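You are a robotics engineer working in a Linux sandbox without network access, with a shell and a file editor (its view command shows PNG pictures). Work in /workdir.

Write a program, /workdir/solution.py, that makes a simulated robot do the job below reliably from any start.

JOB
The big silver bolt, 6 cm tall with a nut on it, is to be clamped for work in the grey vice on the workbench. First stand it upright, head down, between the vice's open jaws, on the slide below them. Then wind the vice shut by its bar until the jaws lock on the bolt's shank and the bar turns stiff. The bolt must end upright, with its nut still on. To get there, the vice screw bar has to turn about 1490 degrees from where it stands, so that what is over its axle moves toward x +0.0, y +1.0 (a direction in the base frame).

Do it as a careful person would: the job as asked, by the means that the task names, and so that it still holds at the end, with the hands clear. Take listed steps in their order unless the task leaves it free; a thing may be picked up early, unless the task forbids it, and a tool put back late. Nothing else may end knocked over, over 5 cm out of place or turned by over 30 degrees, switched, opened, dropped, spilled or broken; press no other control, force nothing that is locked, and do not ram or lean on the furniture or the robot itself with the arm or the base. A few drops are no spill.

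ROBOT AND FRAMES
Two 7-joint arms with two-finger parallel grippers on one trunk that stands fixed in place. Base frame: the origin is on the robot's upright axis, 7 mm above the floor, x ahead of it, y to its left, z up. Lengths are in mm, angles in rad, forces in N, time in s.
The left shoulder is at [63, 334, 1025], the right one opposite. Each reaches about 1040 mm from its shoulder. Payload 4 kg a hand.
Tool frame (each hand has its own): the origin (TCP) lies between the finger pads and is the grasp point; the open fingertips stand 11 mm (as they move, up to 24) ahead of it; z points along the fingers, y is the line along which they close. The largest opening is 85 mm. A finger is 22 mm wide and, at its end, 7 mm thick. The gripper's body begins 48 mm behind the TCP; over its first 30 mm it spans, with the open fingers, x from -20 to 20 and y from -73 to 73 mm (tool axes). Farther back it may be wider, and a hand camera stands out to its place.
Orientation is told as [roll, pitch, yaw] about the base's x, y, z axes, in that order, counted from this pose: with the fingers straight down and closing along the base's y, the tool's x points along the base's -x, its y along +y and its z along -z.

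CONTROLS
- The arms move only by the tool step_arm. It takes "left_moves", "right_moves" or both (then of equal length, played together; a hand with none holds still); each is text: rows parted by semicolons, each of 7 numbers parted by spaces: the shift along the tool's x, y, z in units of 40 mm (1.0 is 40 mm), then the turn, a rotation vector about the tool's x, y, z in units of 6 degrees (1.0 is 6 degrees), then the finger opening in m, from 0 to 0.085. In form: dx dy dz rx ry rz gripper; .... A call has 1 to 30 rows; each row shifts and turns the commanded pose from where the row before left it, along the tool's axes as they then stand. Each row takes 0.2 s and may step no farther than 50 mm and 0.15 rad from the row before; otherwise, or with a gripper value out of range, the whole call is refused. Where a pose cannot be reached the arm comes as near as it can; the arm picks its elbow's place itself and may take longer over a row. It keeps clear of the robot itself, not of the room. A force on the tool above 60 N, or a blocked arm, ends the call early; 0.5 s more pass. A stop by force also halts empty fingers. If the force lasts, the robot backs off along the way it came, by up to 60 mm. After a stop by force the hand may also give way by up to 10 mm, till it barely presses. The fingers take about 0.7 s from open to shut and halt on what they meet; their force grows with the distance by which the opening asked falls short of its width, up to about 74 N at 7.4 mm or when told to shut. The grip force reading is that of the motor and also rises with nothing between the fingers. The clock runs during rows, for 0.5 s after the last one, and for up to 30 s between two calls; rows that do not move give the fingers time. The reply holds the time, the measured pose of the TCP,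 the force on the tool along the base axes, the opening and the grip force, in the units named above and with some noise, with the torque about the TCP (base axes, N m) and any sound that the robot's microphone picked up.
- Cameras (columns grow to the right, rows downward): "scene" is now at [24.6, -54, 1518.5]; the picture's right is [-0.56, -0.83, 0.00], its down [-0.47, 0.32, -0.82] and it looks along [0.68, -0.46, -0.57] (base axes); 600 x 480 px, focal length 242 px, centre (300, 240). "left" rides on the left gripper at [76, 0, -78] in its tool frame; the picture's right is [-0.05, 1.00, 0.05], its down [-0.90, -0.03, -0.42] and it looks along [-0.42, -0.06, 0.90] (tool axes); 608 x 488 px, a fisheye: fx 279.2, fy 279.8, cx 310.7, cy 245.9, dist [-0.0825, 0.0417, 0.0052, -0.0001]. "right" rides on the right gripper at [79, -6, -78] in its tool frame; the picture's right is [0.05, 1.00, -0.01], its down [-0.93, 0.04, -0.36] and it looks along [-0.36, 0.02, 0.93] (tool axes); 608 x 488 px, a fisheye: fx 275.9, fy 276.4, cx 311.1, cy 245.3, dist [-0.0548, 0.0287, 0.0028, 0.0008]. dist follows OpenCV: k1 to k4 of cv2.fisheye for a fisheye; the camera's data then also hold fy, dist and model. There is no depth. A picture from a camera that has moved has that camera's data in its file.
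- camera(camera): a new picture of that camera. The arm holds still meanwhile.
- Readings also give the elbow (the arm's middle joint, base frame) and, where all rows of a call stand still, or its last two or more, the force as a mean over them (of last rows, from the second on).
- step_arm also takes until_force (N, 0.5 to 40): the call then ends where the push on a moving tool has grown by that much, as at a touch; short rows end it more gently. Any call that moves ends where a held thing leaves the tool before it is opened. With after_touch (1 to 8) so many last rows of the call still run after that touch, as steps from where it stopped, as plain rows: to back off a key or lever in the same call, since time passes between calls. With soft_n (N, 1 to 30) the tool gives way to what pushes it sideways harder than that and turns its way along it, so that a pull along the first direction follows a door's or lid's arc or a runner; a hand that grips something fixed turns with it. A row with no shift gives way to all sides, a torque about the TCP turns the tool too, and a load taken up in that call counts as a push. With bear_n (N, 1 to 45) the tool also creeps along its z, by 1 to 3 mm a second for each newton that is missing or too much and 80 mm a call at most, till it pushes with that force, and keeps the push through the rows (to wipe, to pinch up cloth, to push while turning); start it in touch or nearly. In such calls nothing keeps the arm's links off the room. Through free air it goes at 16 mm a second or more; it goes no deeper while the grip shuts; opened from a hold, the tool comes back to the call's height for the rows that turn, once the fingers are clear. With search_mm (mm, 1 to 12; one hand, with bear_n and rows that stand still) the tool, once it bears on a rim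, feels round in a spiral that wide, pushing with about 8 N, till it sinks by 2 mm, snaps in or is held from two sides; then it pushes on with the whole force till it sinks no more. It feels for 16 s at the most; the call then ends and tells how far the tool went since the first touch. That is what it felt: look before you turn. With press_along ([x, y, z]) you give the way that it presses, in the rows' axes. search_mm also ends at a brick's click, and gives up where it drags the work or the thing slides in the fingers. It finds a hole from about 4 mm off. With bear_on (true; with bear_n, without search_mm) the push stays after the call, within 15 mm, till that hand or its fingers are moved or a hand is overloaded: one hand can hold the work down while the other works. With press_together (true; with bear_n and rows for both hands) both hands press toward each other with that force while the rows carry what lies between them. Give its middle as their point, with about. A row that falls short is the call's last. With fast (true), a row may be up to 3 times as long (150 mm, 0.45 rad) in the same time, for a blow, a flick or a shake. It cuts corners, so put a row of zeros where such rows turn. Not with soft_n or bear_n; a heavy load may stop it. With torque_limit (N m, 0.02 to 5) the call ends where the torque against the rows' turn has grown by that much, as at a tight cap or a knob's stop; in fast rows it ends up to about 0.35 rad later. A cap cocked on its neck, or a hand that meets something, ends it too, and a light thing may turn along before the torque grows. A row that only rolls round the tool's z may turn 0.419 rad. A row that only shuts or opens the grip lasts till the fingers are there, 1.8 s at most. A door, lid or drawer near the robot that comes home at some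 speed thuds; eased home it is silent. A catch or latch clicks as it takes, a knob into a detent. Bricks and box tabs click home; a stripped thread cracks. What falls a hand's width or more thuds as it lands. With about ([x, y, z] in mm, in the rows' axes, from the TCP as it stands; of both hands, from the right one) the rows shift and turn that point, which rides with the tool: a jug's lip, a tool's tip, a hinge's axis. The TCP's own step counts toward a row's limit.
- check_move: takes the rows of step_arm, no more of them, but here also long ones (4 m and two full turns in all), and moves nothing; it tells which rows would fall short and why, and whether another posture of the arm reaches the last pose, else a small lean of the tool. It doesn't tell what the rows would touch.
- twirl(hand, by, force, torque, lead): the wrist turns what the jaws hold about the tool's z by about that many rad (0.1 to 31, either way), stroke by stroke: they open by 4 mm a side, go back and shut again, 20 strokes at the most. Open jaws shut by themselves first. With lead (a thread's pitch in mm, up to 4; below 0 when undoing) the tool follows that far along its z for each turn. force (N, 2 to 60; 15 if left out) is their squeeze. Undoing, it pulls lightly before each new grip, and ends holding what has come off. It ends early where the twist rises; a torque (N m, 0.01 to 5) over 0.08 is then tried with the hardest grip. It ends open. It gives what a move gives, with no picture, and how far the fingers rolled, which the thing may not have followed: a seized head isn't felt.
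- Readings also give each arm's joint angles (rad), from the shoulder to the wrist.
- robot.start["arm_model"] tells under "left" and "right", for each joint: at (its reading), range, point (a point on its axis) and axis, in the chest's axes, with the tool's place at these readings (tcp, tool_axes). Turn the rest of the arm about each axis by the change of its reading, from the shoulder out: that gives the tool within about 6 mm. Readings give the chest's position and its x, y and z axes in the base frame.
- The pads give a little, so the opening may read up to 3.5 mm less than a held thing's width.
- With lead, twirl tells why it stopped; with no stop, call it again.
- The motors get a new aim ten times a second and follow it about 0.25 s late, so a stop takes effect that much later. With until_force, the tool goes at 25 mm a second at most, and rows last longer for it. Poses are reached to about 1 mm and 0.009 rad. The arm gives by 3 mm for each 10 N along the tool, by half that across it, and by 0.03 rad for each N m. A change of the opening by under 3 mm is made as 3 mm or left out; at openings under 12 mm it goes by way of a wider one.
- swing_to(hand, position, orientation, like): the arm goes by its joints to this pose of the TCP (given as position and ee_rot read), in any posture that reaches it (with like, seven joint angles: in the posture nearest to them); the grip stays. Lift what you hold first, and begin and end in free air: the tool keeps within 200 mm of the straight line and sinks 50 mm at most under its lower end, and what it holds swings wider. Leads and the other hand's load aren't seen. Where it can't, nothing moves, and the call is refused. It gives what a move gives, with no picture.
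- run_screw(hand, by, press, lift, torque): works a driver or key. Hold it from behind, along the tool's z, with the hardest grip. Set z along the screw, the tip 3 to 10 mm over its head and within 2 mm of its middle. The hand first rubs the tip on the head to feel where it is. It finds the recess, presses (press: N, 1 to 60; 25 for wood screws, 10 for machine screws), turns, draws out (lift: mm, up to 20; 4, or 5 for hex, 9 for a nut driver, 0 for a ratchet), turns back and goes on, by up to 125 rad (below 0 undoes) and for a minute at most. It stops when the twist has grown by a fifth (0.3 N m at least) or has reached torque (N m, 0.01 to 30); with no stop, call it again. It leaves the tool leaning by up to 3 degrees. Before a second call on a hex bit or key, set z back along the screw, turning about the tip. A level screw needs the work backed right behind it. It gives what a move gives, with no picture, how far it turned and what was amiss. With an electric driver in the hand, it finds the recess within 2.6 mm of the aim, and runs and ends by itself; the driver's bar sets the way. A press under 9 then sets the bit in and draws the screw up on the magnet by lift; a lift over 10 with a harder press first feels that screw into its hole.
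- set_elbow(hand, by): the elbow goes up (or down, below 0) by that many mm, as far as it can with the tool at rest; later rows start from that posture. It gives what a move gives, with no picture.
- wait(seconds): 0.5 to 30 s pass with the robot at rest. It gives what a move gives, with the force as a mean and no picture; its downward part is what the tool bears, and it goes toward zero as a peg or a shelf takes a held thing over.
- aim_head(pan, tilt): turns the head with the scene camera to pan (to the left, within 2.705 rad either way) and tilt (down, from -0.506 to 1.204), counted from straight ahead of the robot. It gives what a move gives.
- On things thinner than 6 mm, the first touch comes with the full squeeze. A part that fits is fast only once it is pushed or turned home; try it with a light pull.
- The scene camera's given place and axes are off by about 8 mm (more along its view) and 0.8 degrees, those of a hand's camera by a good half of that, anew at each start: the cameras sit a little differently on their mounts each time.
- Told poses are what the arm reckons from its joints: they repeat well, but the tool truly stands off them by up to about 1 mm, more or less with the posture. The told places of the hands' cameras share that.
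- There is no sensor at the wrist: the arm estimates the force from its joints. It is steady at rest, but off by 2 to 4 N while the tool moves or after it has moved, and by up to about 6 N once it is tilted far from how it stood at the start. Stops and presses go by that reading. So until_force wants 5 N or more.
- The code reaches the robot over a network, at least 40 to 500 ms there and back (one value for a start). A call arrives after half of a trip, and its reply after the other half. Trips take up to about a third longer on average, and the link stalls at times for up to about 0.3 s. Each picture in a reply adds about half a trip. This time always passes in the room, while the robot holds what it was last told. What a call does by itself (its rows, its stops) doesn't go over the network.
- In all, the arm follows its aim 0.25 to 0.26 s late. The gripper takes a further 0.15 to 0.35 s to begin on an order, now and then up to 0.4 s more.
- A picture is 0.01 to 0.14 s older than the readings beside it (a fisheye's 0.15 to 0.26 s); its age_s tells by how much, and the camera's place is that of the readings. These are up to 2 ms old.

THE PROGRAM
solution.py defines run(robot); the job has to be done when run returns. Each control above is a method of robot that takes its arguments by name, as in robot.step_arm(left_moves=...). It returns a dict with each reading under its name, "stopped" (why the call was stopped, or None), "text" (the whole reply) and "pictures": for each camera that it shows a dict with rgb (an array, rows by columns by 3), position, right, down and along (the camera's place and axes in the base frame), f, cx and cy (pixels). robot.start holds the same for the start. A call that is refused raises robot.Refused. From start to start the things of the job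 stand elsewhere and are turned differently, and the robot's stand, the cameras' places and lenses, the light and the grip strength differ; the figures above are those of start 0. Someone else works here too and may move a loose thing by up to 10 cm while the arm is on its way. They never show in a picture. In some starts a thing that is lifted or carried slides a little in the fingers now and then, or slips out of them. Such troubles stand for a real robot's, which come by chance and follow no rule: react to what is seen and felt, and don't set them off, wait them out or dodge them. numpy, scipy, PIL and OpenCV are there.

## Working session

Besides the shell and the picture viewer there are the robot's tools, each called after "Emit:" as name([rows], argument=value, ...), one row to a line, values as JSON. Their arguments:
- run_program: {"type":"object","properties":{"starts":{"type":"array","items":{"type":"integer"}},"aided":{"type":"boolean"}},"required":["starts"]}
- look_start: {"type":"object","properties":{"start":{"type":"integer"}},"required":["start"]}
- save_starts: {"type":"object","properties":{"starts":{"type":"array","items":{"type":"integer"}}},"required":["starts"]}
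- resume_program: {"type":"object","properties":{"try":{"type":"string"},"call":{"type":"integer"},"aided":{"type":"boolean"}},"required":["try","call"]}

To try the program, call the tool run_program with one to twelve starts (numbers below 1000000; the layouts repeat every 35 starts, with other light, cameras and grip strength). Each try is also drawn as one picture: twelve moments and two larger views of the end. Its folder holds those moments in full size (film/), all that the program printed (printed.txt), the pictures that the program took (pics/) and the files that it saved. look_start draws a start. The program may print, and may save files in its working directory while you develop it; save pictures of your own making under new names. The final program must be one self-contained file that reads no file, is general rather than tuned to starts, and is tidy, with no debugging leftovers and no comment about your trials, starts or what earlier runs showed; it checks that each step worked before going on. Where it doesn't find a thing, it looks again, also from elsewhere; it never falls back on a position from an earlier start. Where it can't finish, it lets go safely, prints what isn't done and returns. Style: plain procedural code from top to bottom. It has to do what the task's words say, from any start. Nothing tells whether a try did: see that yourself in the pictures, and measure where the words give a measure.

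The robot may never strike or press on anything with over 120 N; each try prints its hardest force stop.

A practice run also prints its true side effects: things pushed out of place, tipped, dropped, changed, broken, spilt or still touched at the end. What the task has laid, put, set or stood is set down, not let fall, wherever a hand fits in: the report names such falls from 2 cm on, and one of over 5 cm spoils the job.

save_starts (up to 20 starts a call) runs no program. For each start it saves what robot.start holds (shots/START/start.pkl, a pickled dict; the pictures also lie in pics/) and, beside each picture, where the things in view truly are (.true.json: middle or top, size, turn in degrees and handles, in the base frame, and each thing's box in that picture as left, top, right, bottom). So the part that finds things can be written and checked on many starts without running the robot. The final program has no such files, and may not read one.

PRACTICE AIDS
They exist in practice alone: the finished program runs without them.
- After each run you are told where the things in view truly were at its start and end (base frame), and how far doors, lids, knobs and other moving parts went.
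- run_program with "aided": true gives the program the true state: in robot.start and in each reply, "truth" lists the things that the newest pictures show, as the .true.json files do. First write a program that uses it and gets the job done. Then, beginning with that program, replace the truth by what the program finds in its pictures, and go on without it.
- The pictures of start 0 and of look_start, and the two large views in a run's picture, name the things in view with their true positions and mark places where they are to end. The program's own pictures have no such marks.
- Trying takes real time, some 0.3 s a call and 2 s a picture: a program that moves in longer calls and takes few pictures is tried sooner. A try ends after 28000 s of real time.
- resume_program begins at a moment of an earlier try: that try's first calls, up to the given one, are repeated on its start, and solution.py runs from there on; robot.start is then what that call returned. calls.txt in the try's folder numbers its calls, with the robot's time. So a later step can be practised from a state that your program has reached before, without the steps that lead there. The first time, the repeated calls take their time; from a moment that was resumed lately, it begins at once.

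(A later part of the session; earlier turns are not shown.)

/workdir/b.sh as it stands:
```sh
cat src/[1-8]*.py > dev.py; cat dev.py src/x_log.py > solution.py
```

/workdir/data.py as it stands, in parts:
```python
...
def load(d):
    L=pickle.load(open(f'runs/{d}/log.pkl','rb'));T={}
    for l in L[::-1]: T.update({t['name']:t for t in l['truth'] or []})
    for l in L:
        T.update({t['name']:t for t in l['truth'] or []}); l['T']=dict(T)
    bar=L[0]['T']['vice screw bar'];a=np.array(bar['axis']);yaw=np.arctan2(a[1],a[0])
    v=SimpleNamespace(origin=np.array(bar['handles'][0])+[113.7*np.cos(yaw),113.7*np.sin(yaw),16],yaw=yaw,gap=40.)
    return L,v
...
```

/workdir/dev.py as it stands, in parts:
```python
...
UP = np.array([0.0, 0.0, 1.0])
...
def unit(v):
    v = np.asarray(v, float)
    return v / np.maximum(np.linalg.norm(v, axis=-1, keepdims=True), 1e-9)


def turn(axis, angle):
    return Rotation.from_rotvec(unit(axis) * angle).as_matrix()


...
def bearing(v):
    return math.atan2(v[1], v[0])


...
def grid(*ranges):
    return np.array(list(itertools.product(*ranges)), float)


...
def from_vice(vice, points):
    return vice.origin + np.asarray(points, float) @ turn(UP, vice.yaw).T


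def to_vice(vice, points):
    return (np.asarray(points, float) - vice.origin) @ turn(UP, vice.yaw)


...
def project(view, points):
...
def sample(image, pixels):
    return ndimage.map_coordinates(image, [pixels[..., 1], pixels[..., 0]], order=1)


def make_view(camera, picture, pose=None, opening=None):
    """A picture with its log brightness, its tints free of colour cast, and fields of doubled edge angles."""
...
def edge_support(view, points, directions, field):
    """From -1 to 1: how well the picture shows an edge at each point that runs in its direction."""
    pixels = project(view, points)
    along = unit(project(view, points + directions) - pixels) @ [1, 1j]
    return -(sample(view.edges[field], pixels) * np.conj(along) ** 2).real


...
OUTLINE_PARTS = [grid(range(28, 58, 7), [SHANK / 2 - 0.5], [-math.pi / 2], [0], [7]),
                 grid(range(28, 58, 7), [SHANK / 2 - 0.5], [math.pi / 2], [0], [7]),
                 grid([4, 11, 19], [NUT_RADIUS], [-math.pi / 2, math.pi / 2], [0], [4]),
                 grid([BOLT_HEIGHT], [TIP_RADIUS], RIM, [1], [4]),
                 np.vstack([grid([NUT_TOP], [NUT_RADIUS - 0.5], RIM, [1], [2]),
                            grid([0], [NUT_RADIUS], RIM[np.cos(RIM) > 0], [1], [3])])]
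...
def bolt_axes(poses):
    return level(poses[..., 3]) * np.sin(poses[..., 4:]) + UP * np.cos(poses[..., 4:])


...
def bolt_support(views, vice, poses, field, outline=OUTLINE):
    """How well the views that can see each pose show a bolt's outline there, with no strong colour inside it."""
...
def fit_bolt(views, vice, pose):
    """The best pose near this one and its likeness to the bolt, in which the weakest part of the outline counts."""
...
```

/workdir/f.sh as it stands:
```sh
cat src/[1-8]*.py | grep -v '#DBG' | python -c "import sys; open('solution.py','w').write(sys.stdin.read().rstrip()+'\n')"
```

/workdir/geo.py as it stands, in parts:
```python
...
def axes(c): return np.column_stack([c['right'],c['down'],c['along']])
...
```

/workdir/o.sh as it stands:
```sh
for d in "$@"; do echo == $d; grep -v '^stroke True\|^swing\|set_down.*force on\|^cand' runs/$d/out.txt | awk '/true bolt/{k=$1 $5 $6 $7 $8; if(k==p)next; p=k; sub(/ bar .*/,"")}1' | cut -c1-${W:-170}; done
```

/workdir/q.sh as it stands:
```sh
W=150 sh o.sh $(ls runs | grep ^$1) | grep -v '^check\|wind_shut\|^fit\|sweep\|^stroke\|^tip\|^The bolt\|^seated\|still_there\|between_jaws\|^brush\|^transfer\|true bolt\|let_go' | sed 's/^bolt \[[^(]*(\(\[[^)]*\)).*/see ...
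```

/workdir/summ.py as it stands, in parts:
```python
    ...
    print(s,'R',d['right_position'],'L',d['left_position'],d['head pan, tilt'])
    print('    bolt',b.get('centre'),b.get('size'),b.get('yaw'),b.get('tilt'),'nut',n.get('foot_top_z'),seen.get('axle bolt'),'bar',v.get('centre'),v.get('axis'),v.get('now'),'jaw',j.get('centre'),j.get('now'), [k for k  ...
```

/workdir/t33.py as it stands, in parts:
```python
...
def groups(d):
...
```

Emit:
run_program(starts=[17,29,0,13,21,27], aided=true)

```text
start 17: the program ran to its end; ended at 590 s after 212 calls; force stops 0; side effects: none; picture: runs/031_start17/film.png
truly, at the start (base frame, mm): axle bolt middle [771.0, -3.0, 900.0], turned 155.0 degrees; vice jaws top [715.0, 146.0, 932.0], turned -91.0 degrees; vice screw bar middle [620.0, 147.0, 916.0], turned to 2280.0 degrees (shut 0.0, open 200.0)
truly, at the end (base frame, mm): axle bolt middle [726.0, 146.0, 962.0], turned 164.0 degrees; vice jaws top [715.0, 146.0, 932.0], turned -91.0 degrees; vice screw bar middle [647.0, 147.0, 916.0], turned to 702.1 degrees (shut 0.0, open 200.0)
truly, parts that move: vice screw bar turns from 0 (shut) to 200 (open) degrees: 2280 at the start, 702.1 to 2280 on the way, 702.1 at the end; vice jaw slides from 0 (shut) to 80 (open) mm: 38 at the start, 11.7 to 38 on the way, 11.7 at the end; spray bottle trigger turns from 0 (shut) to 20 (open) degrees: -0 at the start, -0 to -0 on the way, -0 at the end; cleaner power switch turns from -9 (shut) to 9 (open) degrees: -9 at the start, -9 to -9 on the way, -9 at the end; cleaner start button slides from 0 (shut) to 2 (open) mm: -0 at the start, -0 to -0 on the way, -0 at the end; cleaner timer dial turns from 0 (shut) to 180 (open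) degrees: 0 at the start, 0 to 0 on the way, 0 at the end
Done: the bolt stands clamped in the vice.

start 29: the program ran to its end; ended at 691 s after 260 calls; force stops 0; side effects: none; picture: runs/031_start29/film.png
truly, at the start (base frame, mm): axle bolt middle [720.0, -134.0, 893.0], turned -35.0 degrees; vice jaws top [660.0, 40.0, 925.0], turned -131.0 degrees; vice screw bar middle [589.0, 102.0, 909.0], turned to 2280.0 degrees (shut 0.0, open 200.0); parts scale tare button middle [454.0, -563.0, 882.0], slid to -0.0 (shut 0.0, open 2.0); parts scale middle [505.0, -651.0, 872.0], turned 178.0 degrees; scouring pad middle [520.0, -316.0, 868.0]; cleaner timer dial middle [684.0, -606.0, 926.0], turned to 0.0 degrees (shut 0.0, open 180.0); vice jaw middle [663.0, 38.0, 925.0], slid to 38.0 (shut 0.0, open 80.0); grease tin middle [695.0, -456.0, 883.0], turned -140.0 degrees; cleaner start button middle [735.0, -565.0, 921.0], slid to -0.0 (shut 0.0, open 2.0)
truly, at the end (base frame, mm): axle bolt middle [669.0, 33.0, 955.0], turned -26.0 degrees; vice screw bar middle [609.0, 85.0, 909.0], turned to 702.8 degrees (shut 0.0, open 200.0)
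truly, parts that move: vice screw bar turns from 0 (shut) to 200 (open) degrees: 2280 at the start, 702.8 to 2280 on the way, 702.8 at the end; parts scale tare button slides from 0 (shut) to 2 (open) mm: -0 at the start, -0 to -0 on the way, -0 at the end; cleaner timer dial turns from 0 (shut) to 180 (open) degrees: 0 at the start, 0 to 0 on the way, 0 at the end; vice jaw slides from 0 (shut) to 80 (open) mm: 38 at the start, 11.7 to 38 on the way, 11.7 at the end; cleaner start button slides from 0 (shut) to 2 (open) mm: -0 at the start, -0 to -0 on the way, -0 at the end; spray bottle trigger turns from 0 (shut) to 20 (open) degrees: -0 at the start, -0 to -0 on the way, -0 at the end; cleaner power switch turns from -9 (shut) to 9 (open) degrees: -9 at the start, -9 to -9 on the way, -9 at the end; cleaner lid turns from 0 (shut) to 105 (open) degrees: -0 at the start, -0 to -0 on the way, -0 at the end
Done: the bolt stands clamped in the vice.

start 0: the program ran to its end; ended at 1265 s after 436 calls; force stops 0; side effects: axle bolt/cap was pushed out of place; picture: runs/031_start0/film.png
truly, at the start (base frame, mm): axle bolt middle [705.0, -515.0, 883.0], turned 45.0 degrees; vice screw bar middle [426.0, -410.0, 899.0], turned to 2280.0 degrees (shut 0.0, open 200.0); vice jaw middle [523.0, -411.0, 915.0], slid to 38.0 (shut 0.0, open 80.0); axle nut middle [705.0, -515.0, 869.0], turned 45.0 degrees
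truly, at the end (base frame, mm): axle bolt middle [531.0, -414.0, 945.0], turned -106.0 degrees; vice jaws top [520.0, -411.0, 915.0], turned -91.0 degrees; vice screw bar middle [452.0, -410.0, 899.0], turned to 702.3 degrees (shut 0.0, open 200.0)
truly, parts that move: vice screw bar turns from 0 (shut) to 200 (open) degrees: 2280 at the start, 702.3 to 2280 on the way, 702.3 at the end; vice jaw slides from 0 (shut) to 80 (open) mm: 38 at the start, 11.7 to 38 on the way, 11.7 at the end; spray bottle trigger turns from 0 (shut) to 20 (open) degrees: -0 at the start, -0 to -0 on the way, -0 at the end; cleaner power switch turns from -9 (shut) to 9 (open) degrees: -9 at the start, -9 to -9 on the way, -9 at the end; cleaner start button slides from 0 (shut) to 2 (open) mm: -0 at the start, -0 to -0 on the way, -0 at the end; cleaner timer dial turns from 0 (shut) to 180 (open) degrees: 0 at the start, 0 to 0 on the way, 0 at the end; cleaner lid turns from 0 (shut) to 105 (open) degrees: -0 at the start, -0 to -0 on the way, -0 at the end
Done: the bolt stands clamped in the vice.

start 13: the program ran to its end; ended at 565 s after 196 calls; force stops 0; side effects: none; picture: runs/031_start13/film.png
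truly, at the start (base frame, mm): axle bolt middle [595.0, -234.0, 894.0], turned 23.0 degrees; vice jaws top [542.0, 0.0, 926.0], turned -137.0 degrees; vice screw bar middle [478.0, 69.0, 910.0], turned to 2280.0 degrees (shut 0.0, open 200.0); grease brush middle [449.0, -238.0, 872.0], turned -43.0 degrees; vice jaw middle [544.0, -2.0, 926.0], slid to 38.0 (shut 0.0, open 80.0); axle nut middle [595.0, -234.0, 881.0], turned 23.0 degrees; scouring pad middle [367.0, -340.0, 869.0]; spray bottle trigger middle [655.0, -398.0, 1089.0], turned to -0.0 degrees (shut 0.0, open 20.0); spray bottle middle [635.0, -429.0, 999.0], turned -123.0 degrees; grease tin middle [463.0, -480.0, 884.0], turned -168.0 degrees
truly, at the end (base frame, mm): axle bolt middle [548.0, -9.0, 956.0], turned -62.0 degrees; vice screw bar middle [496.0, 50.0, 910.0], turned to 702.3 degrees (shut 0.0, open 200.0)
truly, parts that move: vice screw bar turns from 0 (shut) to 200 (open) degrees: 2280 at the start, 702.3 to 2280 on the way, 702.3 at the end; vice jaw slides from 0 (shut) to 80 (open) mm: 38 at the start, 11.7 to 38 on the way, 11.7 at the end; spray bottle trigger turns from 0 (shut) to 20 (open) degrees: -0 at the start, -0 to -0 on the way, -0 at the end; cleaner power switch turns from -9 (shut) to 9 (open) degrees: -9 at the start, -9 to -9 on the way, -9 at the end; cleaner start button slides from 0 (shut) to 2 (open) mm: -0 at the start, -0 to -0 on the way, -0 at the end; cleaner timer dial turns from 0 (shut) to 180 (open) degrees: 0 at the start, 0 to 0 on the way, 0 at the end; cleaner lid turns from 0 (shut) to 105 (open) degrees: -0 at the start, -0 to -0 on the way, -0 at the end
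Done: the bolt stands clamped in the vice.

start 21: the program ran to its end; ended at 643 s after 213 calls; force stops 0; side effects: none; picture: runs/031_start21/film.png
truly, at the start (base frame, mm): axle bolt middle [613.0, -550.0, 883.0], turned 88.0 degrees; vice jaws top [506.0, -423.0, 915.0], turned -86.0 degrees; vice screw bar middle [412.0, -430.0, 899.0], turned to 2280.0 degrees (shut 0.0, open 200.0); vice jaw middle [509.0, -423.0, 915.0], slid to 38.0 (shut 0.0, open 80.0); axle nut middle [613.0, -550.0, 870.0], turned 88.0 degrees
truly, at the end (base frame, mm): axle bolt middle [517.0, -422.0, 945.0], turned -41.0 degrees; vice jaws top [506.0, -423.0, 915.0], turned -86.0 degrees; vice screw bar middle [438.0, -428.0, 899.0], turned to 702.0 degrees (shut 0.0, open 200.0)
truly, parts that move: vice screw bar turns from 0 (shut) to 200 (open) degrees: 2280 at the start, 702 to 2280 on the way, 702 at the end; vice jaw slides from 0 (shut) to 80 (open) mm: 38 at the start, 11.7 to 38 on the way, 11.7 at the end; spray bottle trigger turns from 0 (shut) to 20 (open) degrees: -0 at the start, -0 to -0 on the way, -0 at the end; cleaner power switch turns from -9 (shut) to 9 (open) degrees: -9 at the start, -9 to -9 on the way, -9 at the end; cleaner start button slides from 0 (shut) to 2 (open) mm: -0 at the start, -0 to -0 on the way, -0 at the end; cleaner timer dial turns from 0 (shut) to 180 (open) degrees: 0 at the start, 0 to 0 on the way, 0 at the end; parts scale tare button slides from 0 (shut) to 2 (open) mm: -0 at the start, -0 to -0 on the way, -0 at the end
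Done: the bolt stands clamped in the vice.

start 27: the program ran to its end; ended at 601 s after 216 calls; force stops 0; side effects: none; picture: runs/031_start27/film.png
truly, at the start (base frame, mm): axle bolt middle [731.0, 83.0, 885.0], turned 39.0 degrees; vice jaws top [500.0, -21.0, 917.0], turned -42.0 degrees; vice screw bar middle [437.0, -91.0, 901.0], turned to 2280.0 degrees (shut 0.0, open 200.0); vice jaw middle [502.0, -19.0, 917.0], slid to 38.0 (shut 0.0, open 80.0); axle nut middle [731.0, 83.0, 871.0], turned 39.0 degrees; grease brush middle [719.0, -64.0, 863.0], turned 21.0 degrees; shop rag middle [756.0, 301.0, 856.0], its own corners [[619.0, 273.0, 856.0], [789.0, 170.0, 857.0], [891.0, 333.0, 857.0], [730.0, 438.0, 856.0]], 100% lying open; spray bottle trigger middle [878.0, 138.0, 1080.0], turned to -0.0 degrees (shut 0.0, open 20.0)
truly, at the end (base frame, mm): axle bolt middle [507.0, -13.0, 947.0], turned 93.0 degrees; vice jaws top [500.0, -21.0, 917.0], turned -42.0 degrees; vice screw bar middle [455.0, -72.0, 901.0], turned to 702.7 degrees (shut 0.0, open 200.0)
truly, parts that move: vice screw bar turns from 0 (shut) to 200 (open) degrees: 2280 at the start, 702.7 to 2280 on the way, 702.7 at the end; vice jaw slides from 0 (shut) to 80 (open) mm: 38 at the start, 11.7 to 38 on the way, 11.7 at the end; spray bottle trigger turns from 0 (shut) to 20 (open) degrees: -0 at the start, -0 to -0 on the way, -0 at the end; cleaner power switch turns from -9 (shut) to 9 (open) degrees: -9 at the start, -9 to -9 on the way, -9 at the end; cleaner start button slides from 0 (shut) to 2 (open) mm: -0 at the start, -0 to -0 on the way, -0 at the end; cleaner timer dial turns from 0 (shut) to 180 (open) degrees: 0 at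 the start, 0 to 0 on the way, 0 at the end
Done: the bolt stands clamped in the vice.
```

```bash
cd /workdir; sh q.sh 031; sh f.sh
```

```text
== 031_start0
seen [167.7, -99.8, -20.5, 0.0, 0.0], 0.48
plan right (16.0, 0.0, 45, ([ 209.6, -114. , -34. , 4.2, 1.6]), ([45., 52.])) 1.77
refused it found no way there; nothing moved
seen [212.0, -123.3, -48.2, 0.9, 1.4], 0.34
plan right ('nudge', ([-0.5, 0.9, 0. ]), ([ 192., -146., -51.]), 49, 17, 0.0, 0.6, 1.4) 3.02
seen [212.3, -123.3, -48.2, 4.0, 1.6], 0.32
plan right ('nudge', ([-0.5, 0.9, 0. ]), ([ 232., -101., -51.]), 229, 4, 0.0, 0.3, 0.7) 1.8
seen [190.1, -80.3, -49.4, 4.7, 1.6], 0.58
plan right (16.0, 1.46, 45, ([ 170. , -100. , -20.5, 0.3, 0. ]), ([30., 65.])) 2.8
 ! transfer 360.1 row 12 (right hand): the held thing left the tool [18. 12.4 -9.1] [170. -99. 22.] [1.1,
seen [259.9, -81.3, -49.4, 5.8, 1.2], 0.38
seen [261.0, -81.0, -48.8, 5.8, 1.5], 0.53
plan right (16.0, 0.0, 45, ([ 170. , -100. , -46. , 4.5, 1.6]), ([15., 15.])) 3.28
seen [170.2, -99.4, -52.9, 4.4, 1.6], 0.58
plan right (16.0, 1.46, 45, ([ 170. , -100. , -20.5, 5. , 0. ]), ([48., 45.])) 2.7
 ! transfer 534.2 row 5 (right hand): the held thing left the tool [ 0.3 -0.1 -24.8] [ 160. -114. -10.] [
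seen [170.8, -101.3, -49.3, 4.5, 1.6], 0.53
plan right (16.0, 1.46, 45, ([ 170. , -100. , -20.5, 5. , 0. ]), ([48., 45.])) 2.7
seen [169.8, -98.0, -20.5, 0.0, 0.0], 0.5
plan right [ 0. 12.] 0.06
 ! transfer 661.9 row 14 (right hand): the held thing left the tool [ 0.2 0.1 -77.9] [168. -98. 60.] [-0.
seen [146.8, -191.9, -45.4, 4.5, 1.3], 0.36
seen [148.2, -188.1, -45.4, 1.4, 1.5], 0.38
plan right (60.0, 0.8, 45, ([ 250. , -160. , -46. , 1.8, 1.6]), ([30., 30.])) 3.2
 ! take_bolt 761.4 row 2 (right hand): force on [ 0. -0.3 11.1] [ 146. -200. -28.] [0.9, -2.1, 2.2] 76.5 
seen [159.0, -196.0, -40.4, 4.4, 1.2], 0.41
plan right (60.0, 0.8, 45, ([ 230. , -160. , -46. , 3.9, 1.6]), ([30., 30.])) 3.58
 ! take_bolt 821.0 [ 0.7 -1.4 5.7] [ 164. -187. -28.] [-2.7, -1.1, 8.9] 76.8 [-0.349, 0.737, 0.106, 1.457
 ! take_bolt 824.6 [-0.6 -0.1 -7.1] [ 103. -162. 136.] [0.6, -1.3, -0.2] 76.5 [-0.33, 0.422, 0.145, 1.442
seen [159.1, -195.3, -35.3, 4.4, 1.2], 0.41
plan right (60.0, 0.8, 45, ([ 230. , -160. , -46. , 3.9, 1.6]), ([15., 15.])) 5.53
seen [223.6, -163.6, -48.6, 3.9, 1.6], 0.52
plan right (16.0, 0.0, 45, ([ 170. , -140. , -20.5, 5. , 0. ]), ([45., 45.])) 1.11
seen [169.0, -138.1, -20.5, 0.0, 0.0], 0.5
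plan right [ 0. 12.] 0.06
Done: the bolt stands clamped in the vice.
== 031_start13
seen [190.4, -118.8, -20.5, 0.0, 0.0], 0.44
plan right (16.0, 0.0, 45, ([ 225.2, -240.5, -34. , 4.3, 1.6]), ([45., 45.])) 1.93
seen [226.2, -243.0, -48.2, 4.4, 1.6], 0.63
plan right (16.0, 0.0, 45, ([ 170. , -140. , -20.5, 5.5, 0. ]), ([45., 45.])) 1.46
seen [170.8, -139.8, -20.5, 0.0, 0.0], 0.53
plan right [15. 8.] 0.04
Done: the bolt stands clamped in the vice.
== 031_start17
seen [40.9, -147.2, -20.5, 0.0, 0.0], 0.47
plan left (16.0, 0.0, 45, ([ 58.5, -189. , -34. , 3.2, 1.6]), ([35., 60.])) 1.94
seen [63.5, -191.8, -44.7, 3.5, 1.8], 0.46
plan left ('nudge', ([0.9, 0.5, 0. ]), ([ 91., -181., -51.]), 201, 17, 0.5, 0.6, 0.7) 3.84
seen [100.7, -171.4, -52.2, 2.7, 1.6], 0.48
plan left (16.0, 0.0, 45, ([ 90. , -140. , -20.5, 0.3, 0. ]), ([35., 55.])) 1.88
seen [90.2, -140.8, -20.5, 0.0, 0.0], 0.44
plan left [15. 52.] 0.92
Done: the bolt stands clamped in the vice.
== 031_start21
seen [78.8, -133.9, -20.5, 0.0, 0.0], 0.49
plan right (16.0, 0.0, 45, ([ 196.3, -136.3, -34. , 3.8, 1.6]), ([55., 45.])) 2.01
seen [201.3, -142.6, -53.4, 3.7, 1.6], 0.51
plan right ('nudge', ([-0.5, 0.9, 0. ]), ([ 227., -126., -51.]), 213, 17, -0.5, 0.3, -1.4) 2.32
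seen [173.1, -98.4, -50.7, 3.8, 1.6], 0.54
plan right (16.0, 0.0, 45, ([ 170. , -120. , -20.5, 4.5, 0. ]), ([35., 55.])) 1.09
seen [170.1, -119.6, -20.5, 0.0, 0.0], 0.58
plan right [ 0. 12.] 0.06
Done: the bolt stands clamped in the vice.
== 031_start27
seen [213.6, -101.7, -20.5, 0.0, 0.0], 0.4
plan left (16.0, 0.0, 45, ([154.9, -54.4, -42. , 0.9, 1.6]), ([45., 45.])) 1.1
seen [156.6, -54.2, -49.6, 0.9, 1.5], 0.54
plan left (16.0, 0.0, 45, ([ 170. , -140. , -20.5, 6. , 0. ]), ([45., 45.])) 1.38
seen [170.0, -139.4, -20.5, 0.0, 0.0], 0.38
plan left [-60. 20.] 0.33
Done: the bolt stands clamped in the vice.
== 031_start29
seen [141.6, -91.0, -20.5, 0.0, 0.0], 0.48
plan right (16.0, 0.0, 45, ([ 82.1, -178.1, -34. , 5.5, 1.6]), ([65., 29.])) 2.02
seen [89.8, -177.0, -50.7, 5.6, 1.5], 0.53
plan right (25.0, 0.2, 45, ([ 170. , -140. , -46. , 5.5, 1.6]), ([3., 3.])) 1.99
seen [170.4, -139.7, -53.6, 5.5, 1.7], 0.49
plan right (16.0, 0.0, 45, ([ 170. , -140. , -20.5, 0.3, 0. ]), ([35., 55.])) 1.1
seen [167.9, -139.7, -20.5, 0.0, 0.0], 0.58
plan left [ 0. 32.] 0.71
seen [165.7, -142.2, -20.5, 0.0, 0.0], 0.46
plan left [ 0. 28.] 0.4
Done: the bolt stands clamped in the vice.
```

```bash
cd /workdir; cat > t40.py <<'E'
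from t33 import *
np.set_printoptions(suppress=True,precision=1)
L=pickle.load(open('runs/031_start0/log.pkl','rb'));last=None;ims=[]
for e in L:
    T={t['name']:t for t in e['truth'] or []}
    if not e['vice'] or e['tag']=='survey': continue
    v=SimpleNamespace(**e['vice'])
    b,n=T.get('axle bolt'),T.get('axle nut')
    if n and (n['centre'],n['yaw'])!=last:
        last=(n['centre'],n['yaw'])
        print(e['tag'],e['now']['clock'],b and (to_vice(v,b['centre']),b['tilt'],b['yaw']),'nut',to_vice(v,n['centre']),n['tilt'],n['yaw'],b and round(math.dist(b['centre'],n['centre']),1),{k:x for k,x in n.items() if k not in('name','centre','size','yaw','tilt','box','foot_top_z')})
        w=make_view(e['cam'],e['pic']);c=project(w,np.array(n['centre'],float))
        im=cv2.resize(cv2.getRectSubPix(w.rgb.astype('uint8')[...,::-1].copy(),(100,100),(float(c[0]),float(c[1]))),(200,200));cv2.putText(im,str(e['now']['clock']),(3,12),0,.4,(0,0,255),1);ims.append(im)
for e in L[-3:]: ims.append(cv2.resize(e['pic']['rgb'][140:340,205:405,::-1].copy(),(200,200)))
while len(ims)%6: ims.append(ims[0]*0)
cv2.imwrite('v/a.png',np.vstack([np.hstack(ims[i:i+6]) for i in range(0,len(ims),6)]))
E
python t40.py; tail -12 runs/031_start0/out.txt | cut -c1-140; grep '^seated' runs/031_start0/out.txt
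```

```text
find_bolt 96.1 (array([ 169. , -100.3,  -30.6]), 0, 45.0) nut [ 169.  -100.3  -44.6] 0 45.0 14.0 {}
find_bolt 170.5 (array([ 221.3, -114.4,  -49.6]), 97, 52.0) nut [ 230.1 -104.2  -48.6] 97 49.0 13.5 {}
find_bolt 307.0 (array([190.5, -68.9, -48.6]), 90, 89.0) nut [190.2 -55.9 -48.6] 90 90.0 13.0 {}
find_bolt 372.2 (array([250.6, -75.8, -48.6]), 90, -118.0) nut [238.5 -70.  -48.6] 90 -118.0 13.4 {}
find_bolt 482.1 (array([173.8, -88.2, -48.6]), 90, 164.0) nut [177.6 -75.2 -48.6] 90 164.0 13.6 {}
find_bolt 547.2 (array([174.9, -91.2, -48.6]), 90, 165.0) nut [177.6 -78.2 -48.6] 90 165.0 13.3 {}
find_bolt 617.0 (array([170. , -98.3, -30.6]), 0, 166.0) nut [170.  -98.3 -44.6] 0 166.0 14.0 {}
find_bolt 673.2 (array([ 150.5, -178.7,  -40.6]), 73, 174.0) nut [ 154.2 -166.6  -44.6] 73 174.0 13.3 {}
find_bolt 770.9 (array([ 163.6, -186.4,  -40.6]), 74, 169.0) nut [ 167.4 -174.4  -44.6] 74 -173.0 13.3 {}
find_bolt 831.7 (array([ 164.6, -185.4,  -40.6]), 74, 170.0) nut [ 168.4 -173.3  -44.6] 74 -172.0 13.3 {}
find_bolt 906.1 (array([ 233.1, -156.1,  -49.6]), 97, 124.0) nut [ 241.9 -146.   -47.6] 97 53.0 13.6 {}
find_bolt 974.9 (array([ 169.7, -138.3,  -30.6]), 0, -113.0) nut [ 169.7 -138.3  -43.6] 0 -81.0 13.0 {}
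bolt_between_jaws 1043.8 (array([-20.8,  -1.8,  31.4]), 0, -113.0) nut [-20.8  -1.8  18.4] 0 -80.0 13.0 {}
wind_shut 1083.7 (array([-17.8,  -1.7,  31.4]), 0, -113.0) nut [-17.8  -1.7  18.4] 0 -80.0 13.0 {}
wind_shut 1102.2 (array([-14.8,  -1.7,  31.4]), 0, -113.0) nut [-14.8  -1.7  18.4] 0 -80.0 13.0 {}
wind_shut 1122.0 (array([-11.8,  -1.6,  31.4]), 0, -113.0) nut [-11.8  -1.6  18.4] 0 -80.0 13.0 {}
wind_shut 1140.5 (array([-8.8, -1.6, 31.4]), 0, -113.0) nut [-8.8 -1.6 18.4] 0 -80.0 13.0 {}
wind_shut 1158.8 (array([-6.8, -2.5, 31.4]), 2, -113.0) nut [-6.8 -1.5 18.4] 2 -80.0 13.0 {}
wind_shut 1177.2 (array([-6.8, -2.5, 32.4]), 6, -113.0) nut [-5.8 -2.5 19.4] 6 -80.0 13.0 {}
wind_shut 1232.9 (array([-6.8, -2.5, 31.4]), 0, -106.0) nut [-6.8 -2.5 18.4] 0 -73.0 13.0 {}
stroke True False [ 54. -26.] 17.25 0.46 [0.419, 0.04, 0.705, 1.939, -0.113, 0.925, 0.321]
   ! sweep 1228.9 row 23 (right hand): force on [ 2.1  3.1 23.5] [-95.  57.  -2.] [0.0, -1.0, 0.5] 0.0 
   ! sweep 1230.1 row 1 (right hand): force on [ 2.2  4.  21.8] [-95.  58.  -4.] [0.2, -0.2, 1.7] 0.0 
    wind_shut 1232.9 true bolt [-6.8 -2.5 31.4] 0 bar 702.3 [-87.9  -0.  -14.6]
stroke False True [58. -4.] 14.5 0.51 [0.515, 0.049, 0.822, 1.932, -0.136, 0.93, 0.349]
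    bolt_between_jaws 1240.7 true bolt [-6.8 -2.5 31.4] 0 bar 702.3 [-87.9  -0.  -14.6]
swing [-30.   0.  50.] 0.66 0.14 1.2
    bolt_between_jaws 1250.0 true bolt [-6.8 -2.5 31.4] 0 bar 702.3 [-87.9  -0.  -14.6]
    bolt_between_jaws 1256.6 true bolt [-6.8 -2.5 31.4] 0 bar 702.3 [-87.9  -0.  -14.6]
tip [-7.25 -2.   61.5 ] 0.48
swing [0. 0. 0.] 0.68 -0.44 0.18
Done: the bolt stands clamped in the vice.
seated [-0.9 -0.9 -7.3]
seated [ 0.3 -0.  -2.1]
seated [ 0.   0.8 10.5]
seated [ 0.6 -1.1 13.7]
seated [-0.4  0.5  3.1]
seated [-0.5 -2.1  0.3]
```

View /workdir/v/a.png

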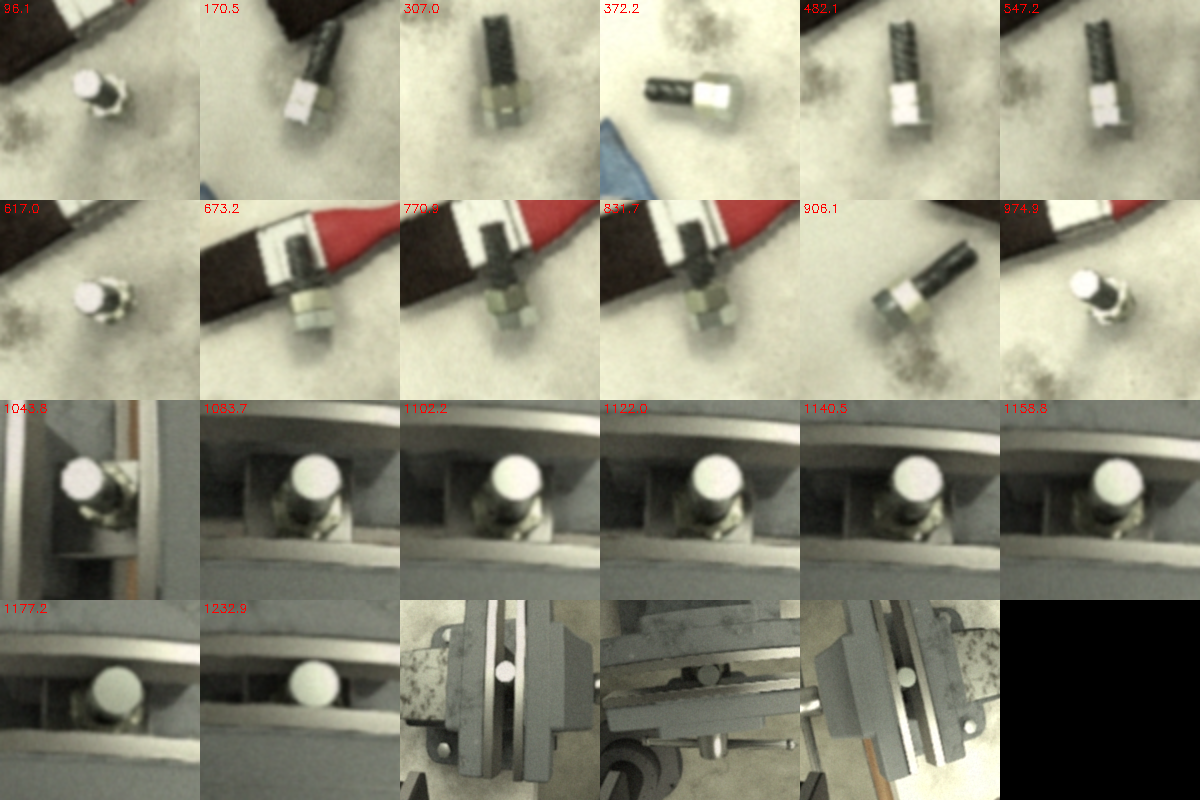

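View /workdir/runs/031_start0/film.png

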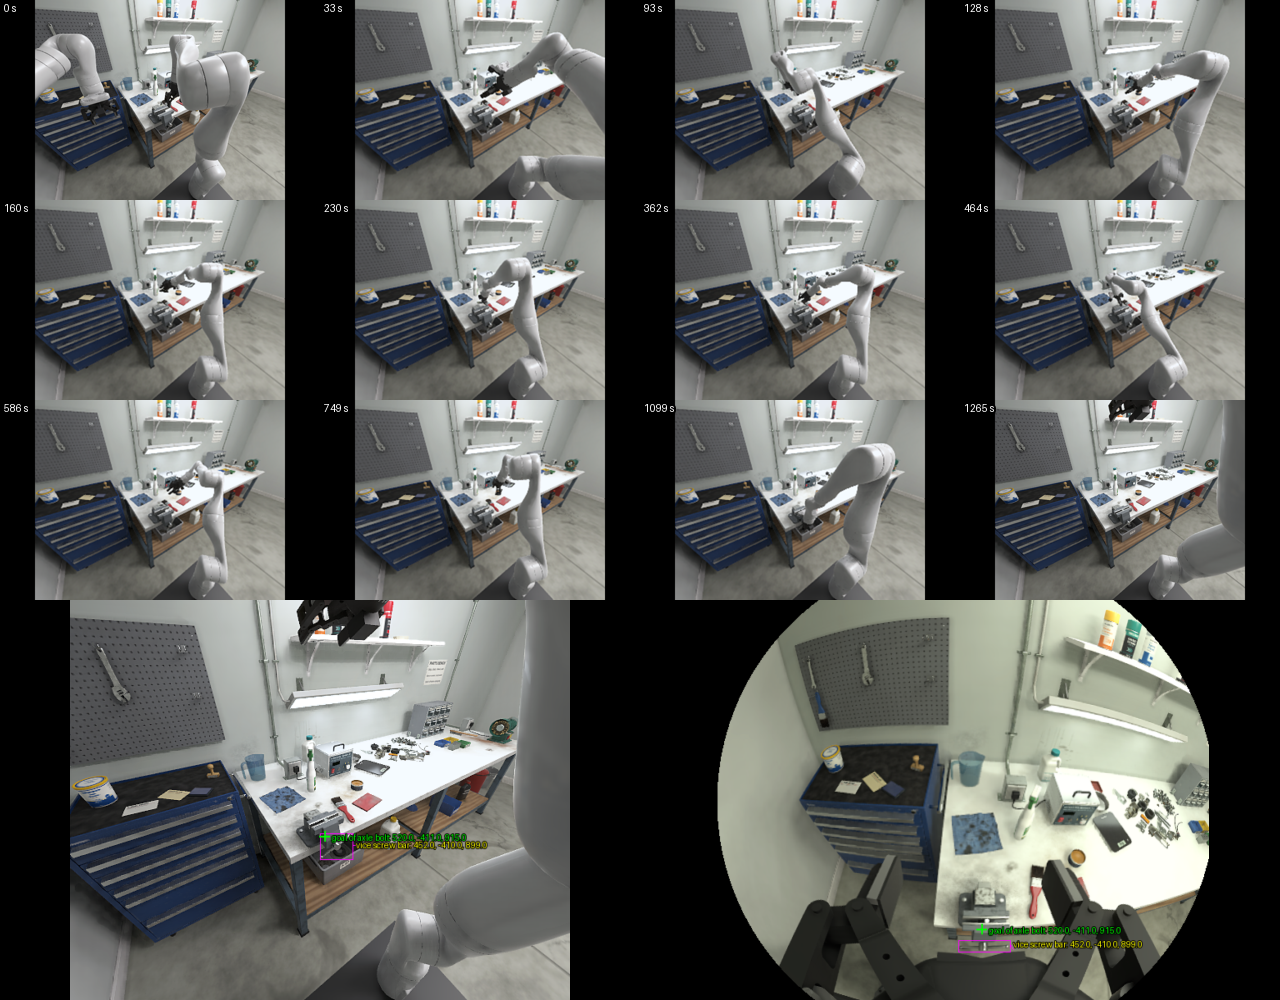

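```bash
cd /workdir; sh b.sh; cat > t41.py <<'E'
from t33 import *
R=[]
def feats(views,v,p):
    parts=[bolt_support(views,v,p[None],'sharp',part)[0] for part in OUTLINE_PARTS]
    ax=bolt_axes(p);side=unit(np.cross(UP,ax))
    g=grid([-37,-32,-26,-21],[-8,-3,3,8]);P=from_vice(v,p[:3]+g[:,:1]*ax+g[:,1:]*side)
    B=np.array([sample(w.brightness-np.percentile(w.brightness,95),project(w,P)) for w in views])
    E=np.array([sample(np.abs(w.edges['sharp']),project(w,P)) for w in views])
    facets=np.mean([edge_support(w,P[None],np.broadcast_to(ax@turn(UP,v.yaw).T,P[None].shape),'sharp').mean() for w in views])
    return [*parts,B.std(0).mean(),B.std(1).mean(),B.mean(),E.mean(),facets]
for d in sys.argv[2:]:
    for n,(views,v,T) in enumerate(groups(d)):
        if 'axle bolt' not in T or 'axle nut' not in T or T['axle bolt']['tilt']<50: continue
        c=to_vice(v,T['axle bolt']['centre']);ax=unit(c-to_vice(v,T['axle nut']['centre']))
        aim=np.mean([to_vice(v,w.place+w.axes[:,2]*270) for w in views],0)
        if math.dist(aim[:2],c[:2])>130: continue
        p=np.r_[c+11.5*ax,bearing(ax),math.acos(ax[2])]
        a,sa=fit_bolt(views,v,p)
        b,sb=max((fit_bolt(views,v,np.r_[a[:3],a[3]+math.pi,t]) for t in (1.3,1.57,1.8)),key=lambda f:f[1])
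        R.append((d,n,[sa,*feats(views,v,a)],[sb,*feats(views,v,b)]))
pickle.dump(R,open(sys.argv[1],'wb'))
E
(python t41.py f1.pkl $(ls runs | grep '^028\|^025\|^026\|^030\|^031') & python t41.py f2.pkl $(ls runs | grep '^027\|^029\|^019\|^020'); wait); sh f.sh
cat > t42.py <<'E'
import pickle,numpy as np
np.set_printoptions(suppress=True,precision=2,linewidth=160)
R=pickle.load(open('f1.pkl','rb'))+pickle.load(open('f2.pkl','rb'))
D=np.array([np.array(r[2])-r[3] for r in R]);print(len(D),'score s1 s2 nutside tip rims acrossviews within mean edge facets')
print('mean',D.mean(0));print('d   ',D.mean(0)/D.std(0));print('wrong',(D<0).sum(0))
for k in np.argsort(D[:,0])[:12]: print(R[k][:2],D[k])
for name,m in (('score',D[:,0]),('+edge',D[:,0]+.5*D[:,9]),('+across',D[:,0]+.5*D[:,6]),('+facets',D[:,0]+.5*D[:,10]),('+both',D[:,0]+.5*D[:,10]+.5*D[:,6]),('+nutside',D[:,0]+.5*D[:,3])): print(name,round(m.mean()/m.std(),2),np.sort(m)[:6])
E
python t42.py
```

```text
128 score s1 s2 nutside tip rims acrossviews within mean edge facets
mean [ 0.19  0.02  0.05  0.26 -0.06  0.17  0.09  0.08 -0.07  0.16  0.11]
d    [ 1.54  0.18  0.41  1.41 -0.41  1.48  1.2   0.83 -0.22  1.13  0.99]
wrong [ 3 54 50 10 83  9 17 22 96 18 21]
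('031_start0', 10) [-0.1   0.12  0.13 -0.48  0.04 -0.   -0.09 -0.05 -0.34  0.08 -0.02]
('031_start0', 1) [-0.01 -0.36  0.26  0.17 -0.49  0.34 -0.06 -0.19  1.15 -0.19 -0.05]
('028_start17', 3) [-0.    0.17 -0.15  0.04 -0.32  0.11  0.1   0.2  -0.16  0.3   0.15]
('031_start0', 11) [ 0.01  0.03 -0.11  0.18  0.2  -0.07 -0.21 -0.01 -0.42  0.14  0.05]
('031_start0', 12) [ 0.02 -0.    0.09 -0.16  0.11 -0.01 -0.02  0.05 -0.37  0.01 -0.12]
('025_start849', 1) [ 0.02  0.02 -0.15 -0.02  0.08 -0.03 -0.02 -0.05  0.37 -0.19  0.1 ]
('031_start0', 2) [ 0.04 -0.21  0.27 -0.05 -0.35  0.35 -0.03 -0.2   1.07 -0.06  0.  ]
('027_start17', 4) [ 0.05  0.11 -0.02 -0.08 -0.44  0.21  0.13  0.14  0.02  0.14  0.06]
('028_start31', 2) [ 0.05  0.01  0.04  0.03 -0.17  0.19  0.07  0.04 -0.12  0.02  0.02]
('027_start0', 4) [ 0.07  0.11 -0.03  0.11 -0.43  0.2   0.02 -0.26  1.09 -0.06  0.09]
('025_start849', 0) [ 0.07  0.05  0.02  0.2  -0.03 -0.06  0.04  0.12 -0.32  0.31  0.14]
('031_start17', 1) [ 0.07  0.08  0.01  0.18 -0.28  0.13  0.14  0.09  0.08  0.08 -0.04]
score 1.54 [-0.1  -0.01 -0.    0.01  0.02  0.02]
+edge 2.01 [-0.1  -0.08 -0.06  0.01  0.01  0.02]
+across 1.82 [-0.15 -0.1  -0.04  0.01  0.01  0.03]
+facets 1.67 [-0.11 -0.04 -0.03  0.03  0.05  0.05]
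+both 1.86 [-0.16 -0.07 -0.06 -0.05  0.03  0.03]
+nutside 1.6 [-0.34 -0.11 -0.06  0.01  0.01  0.02]
```

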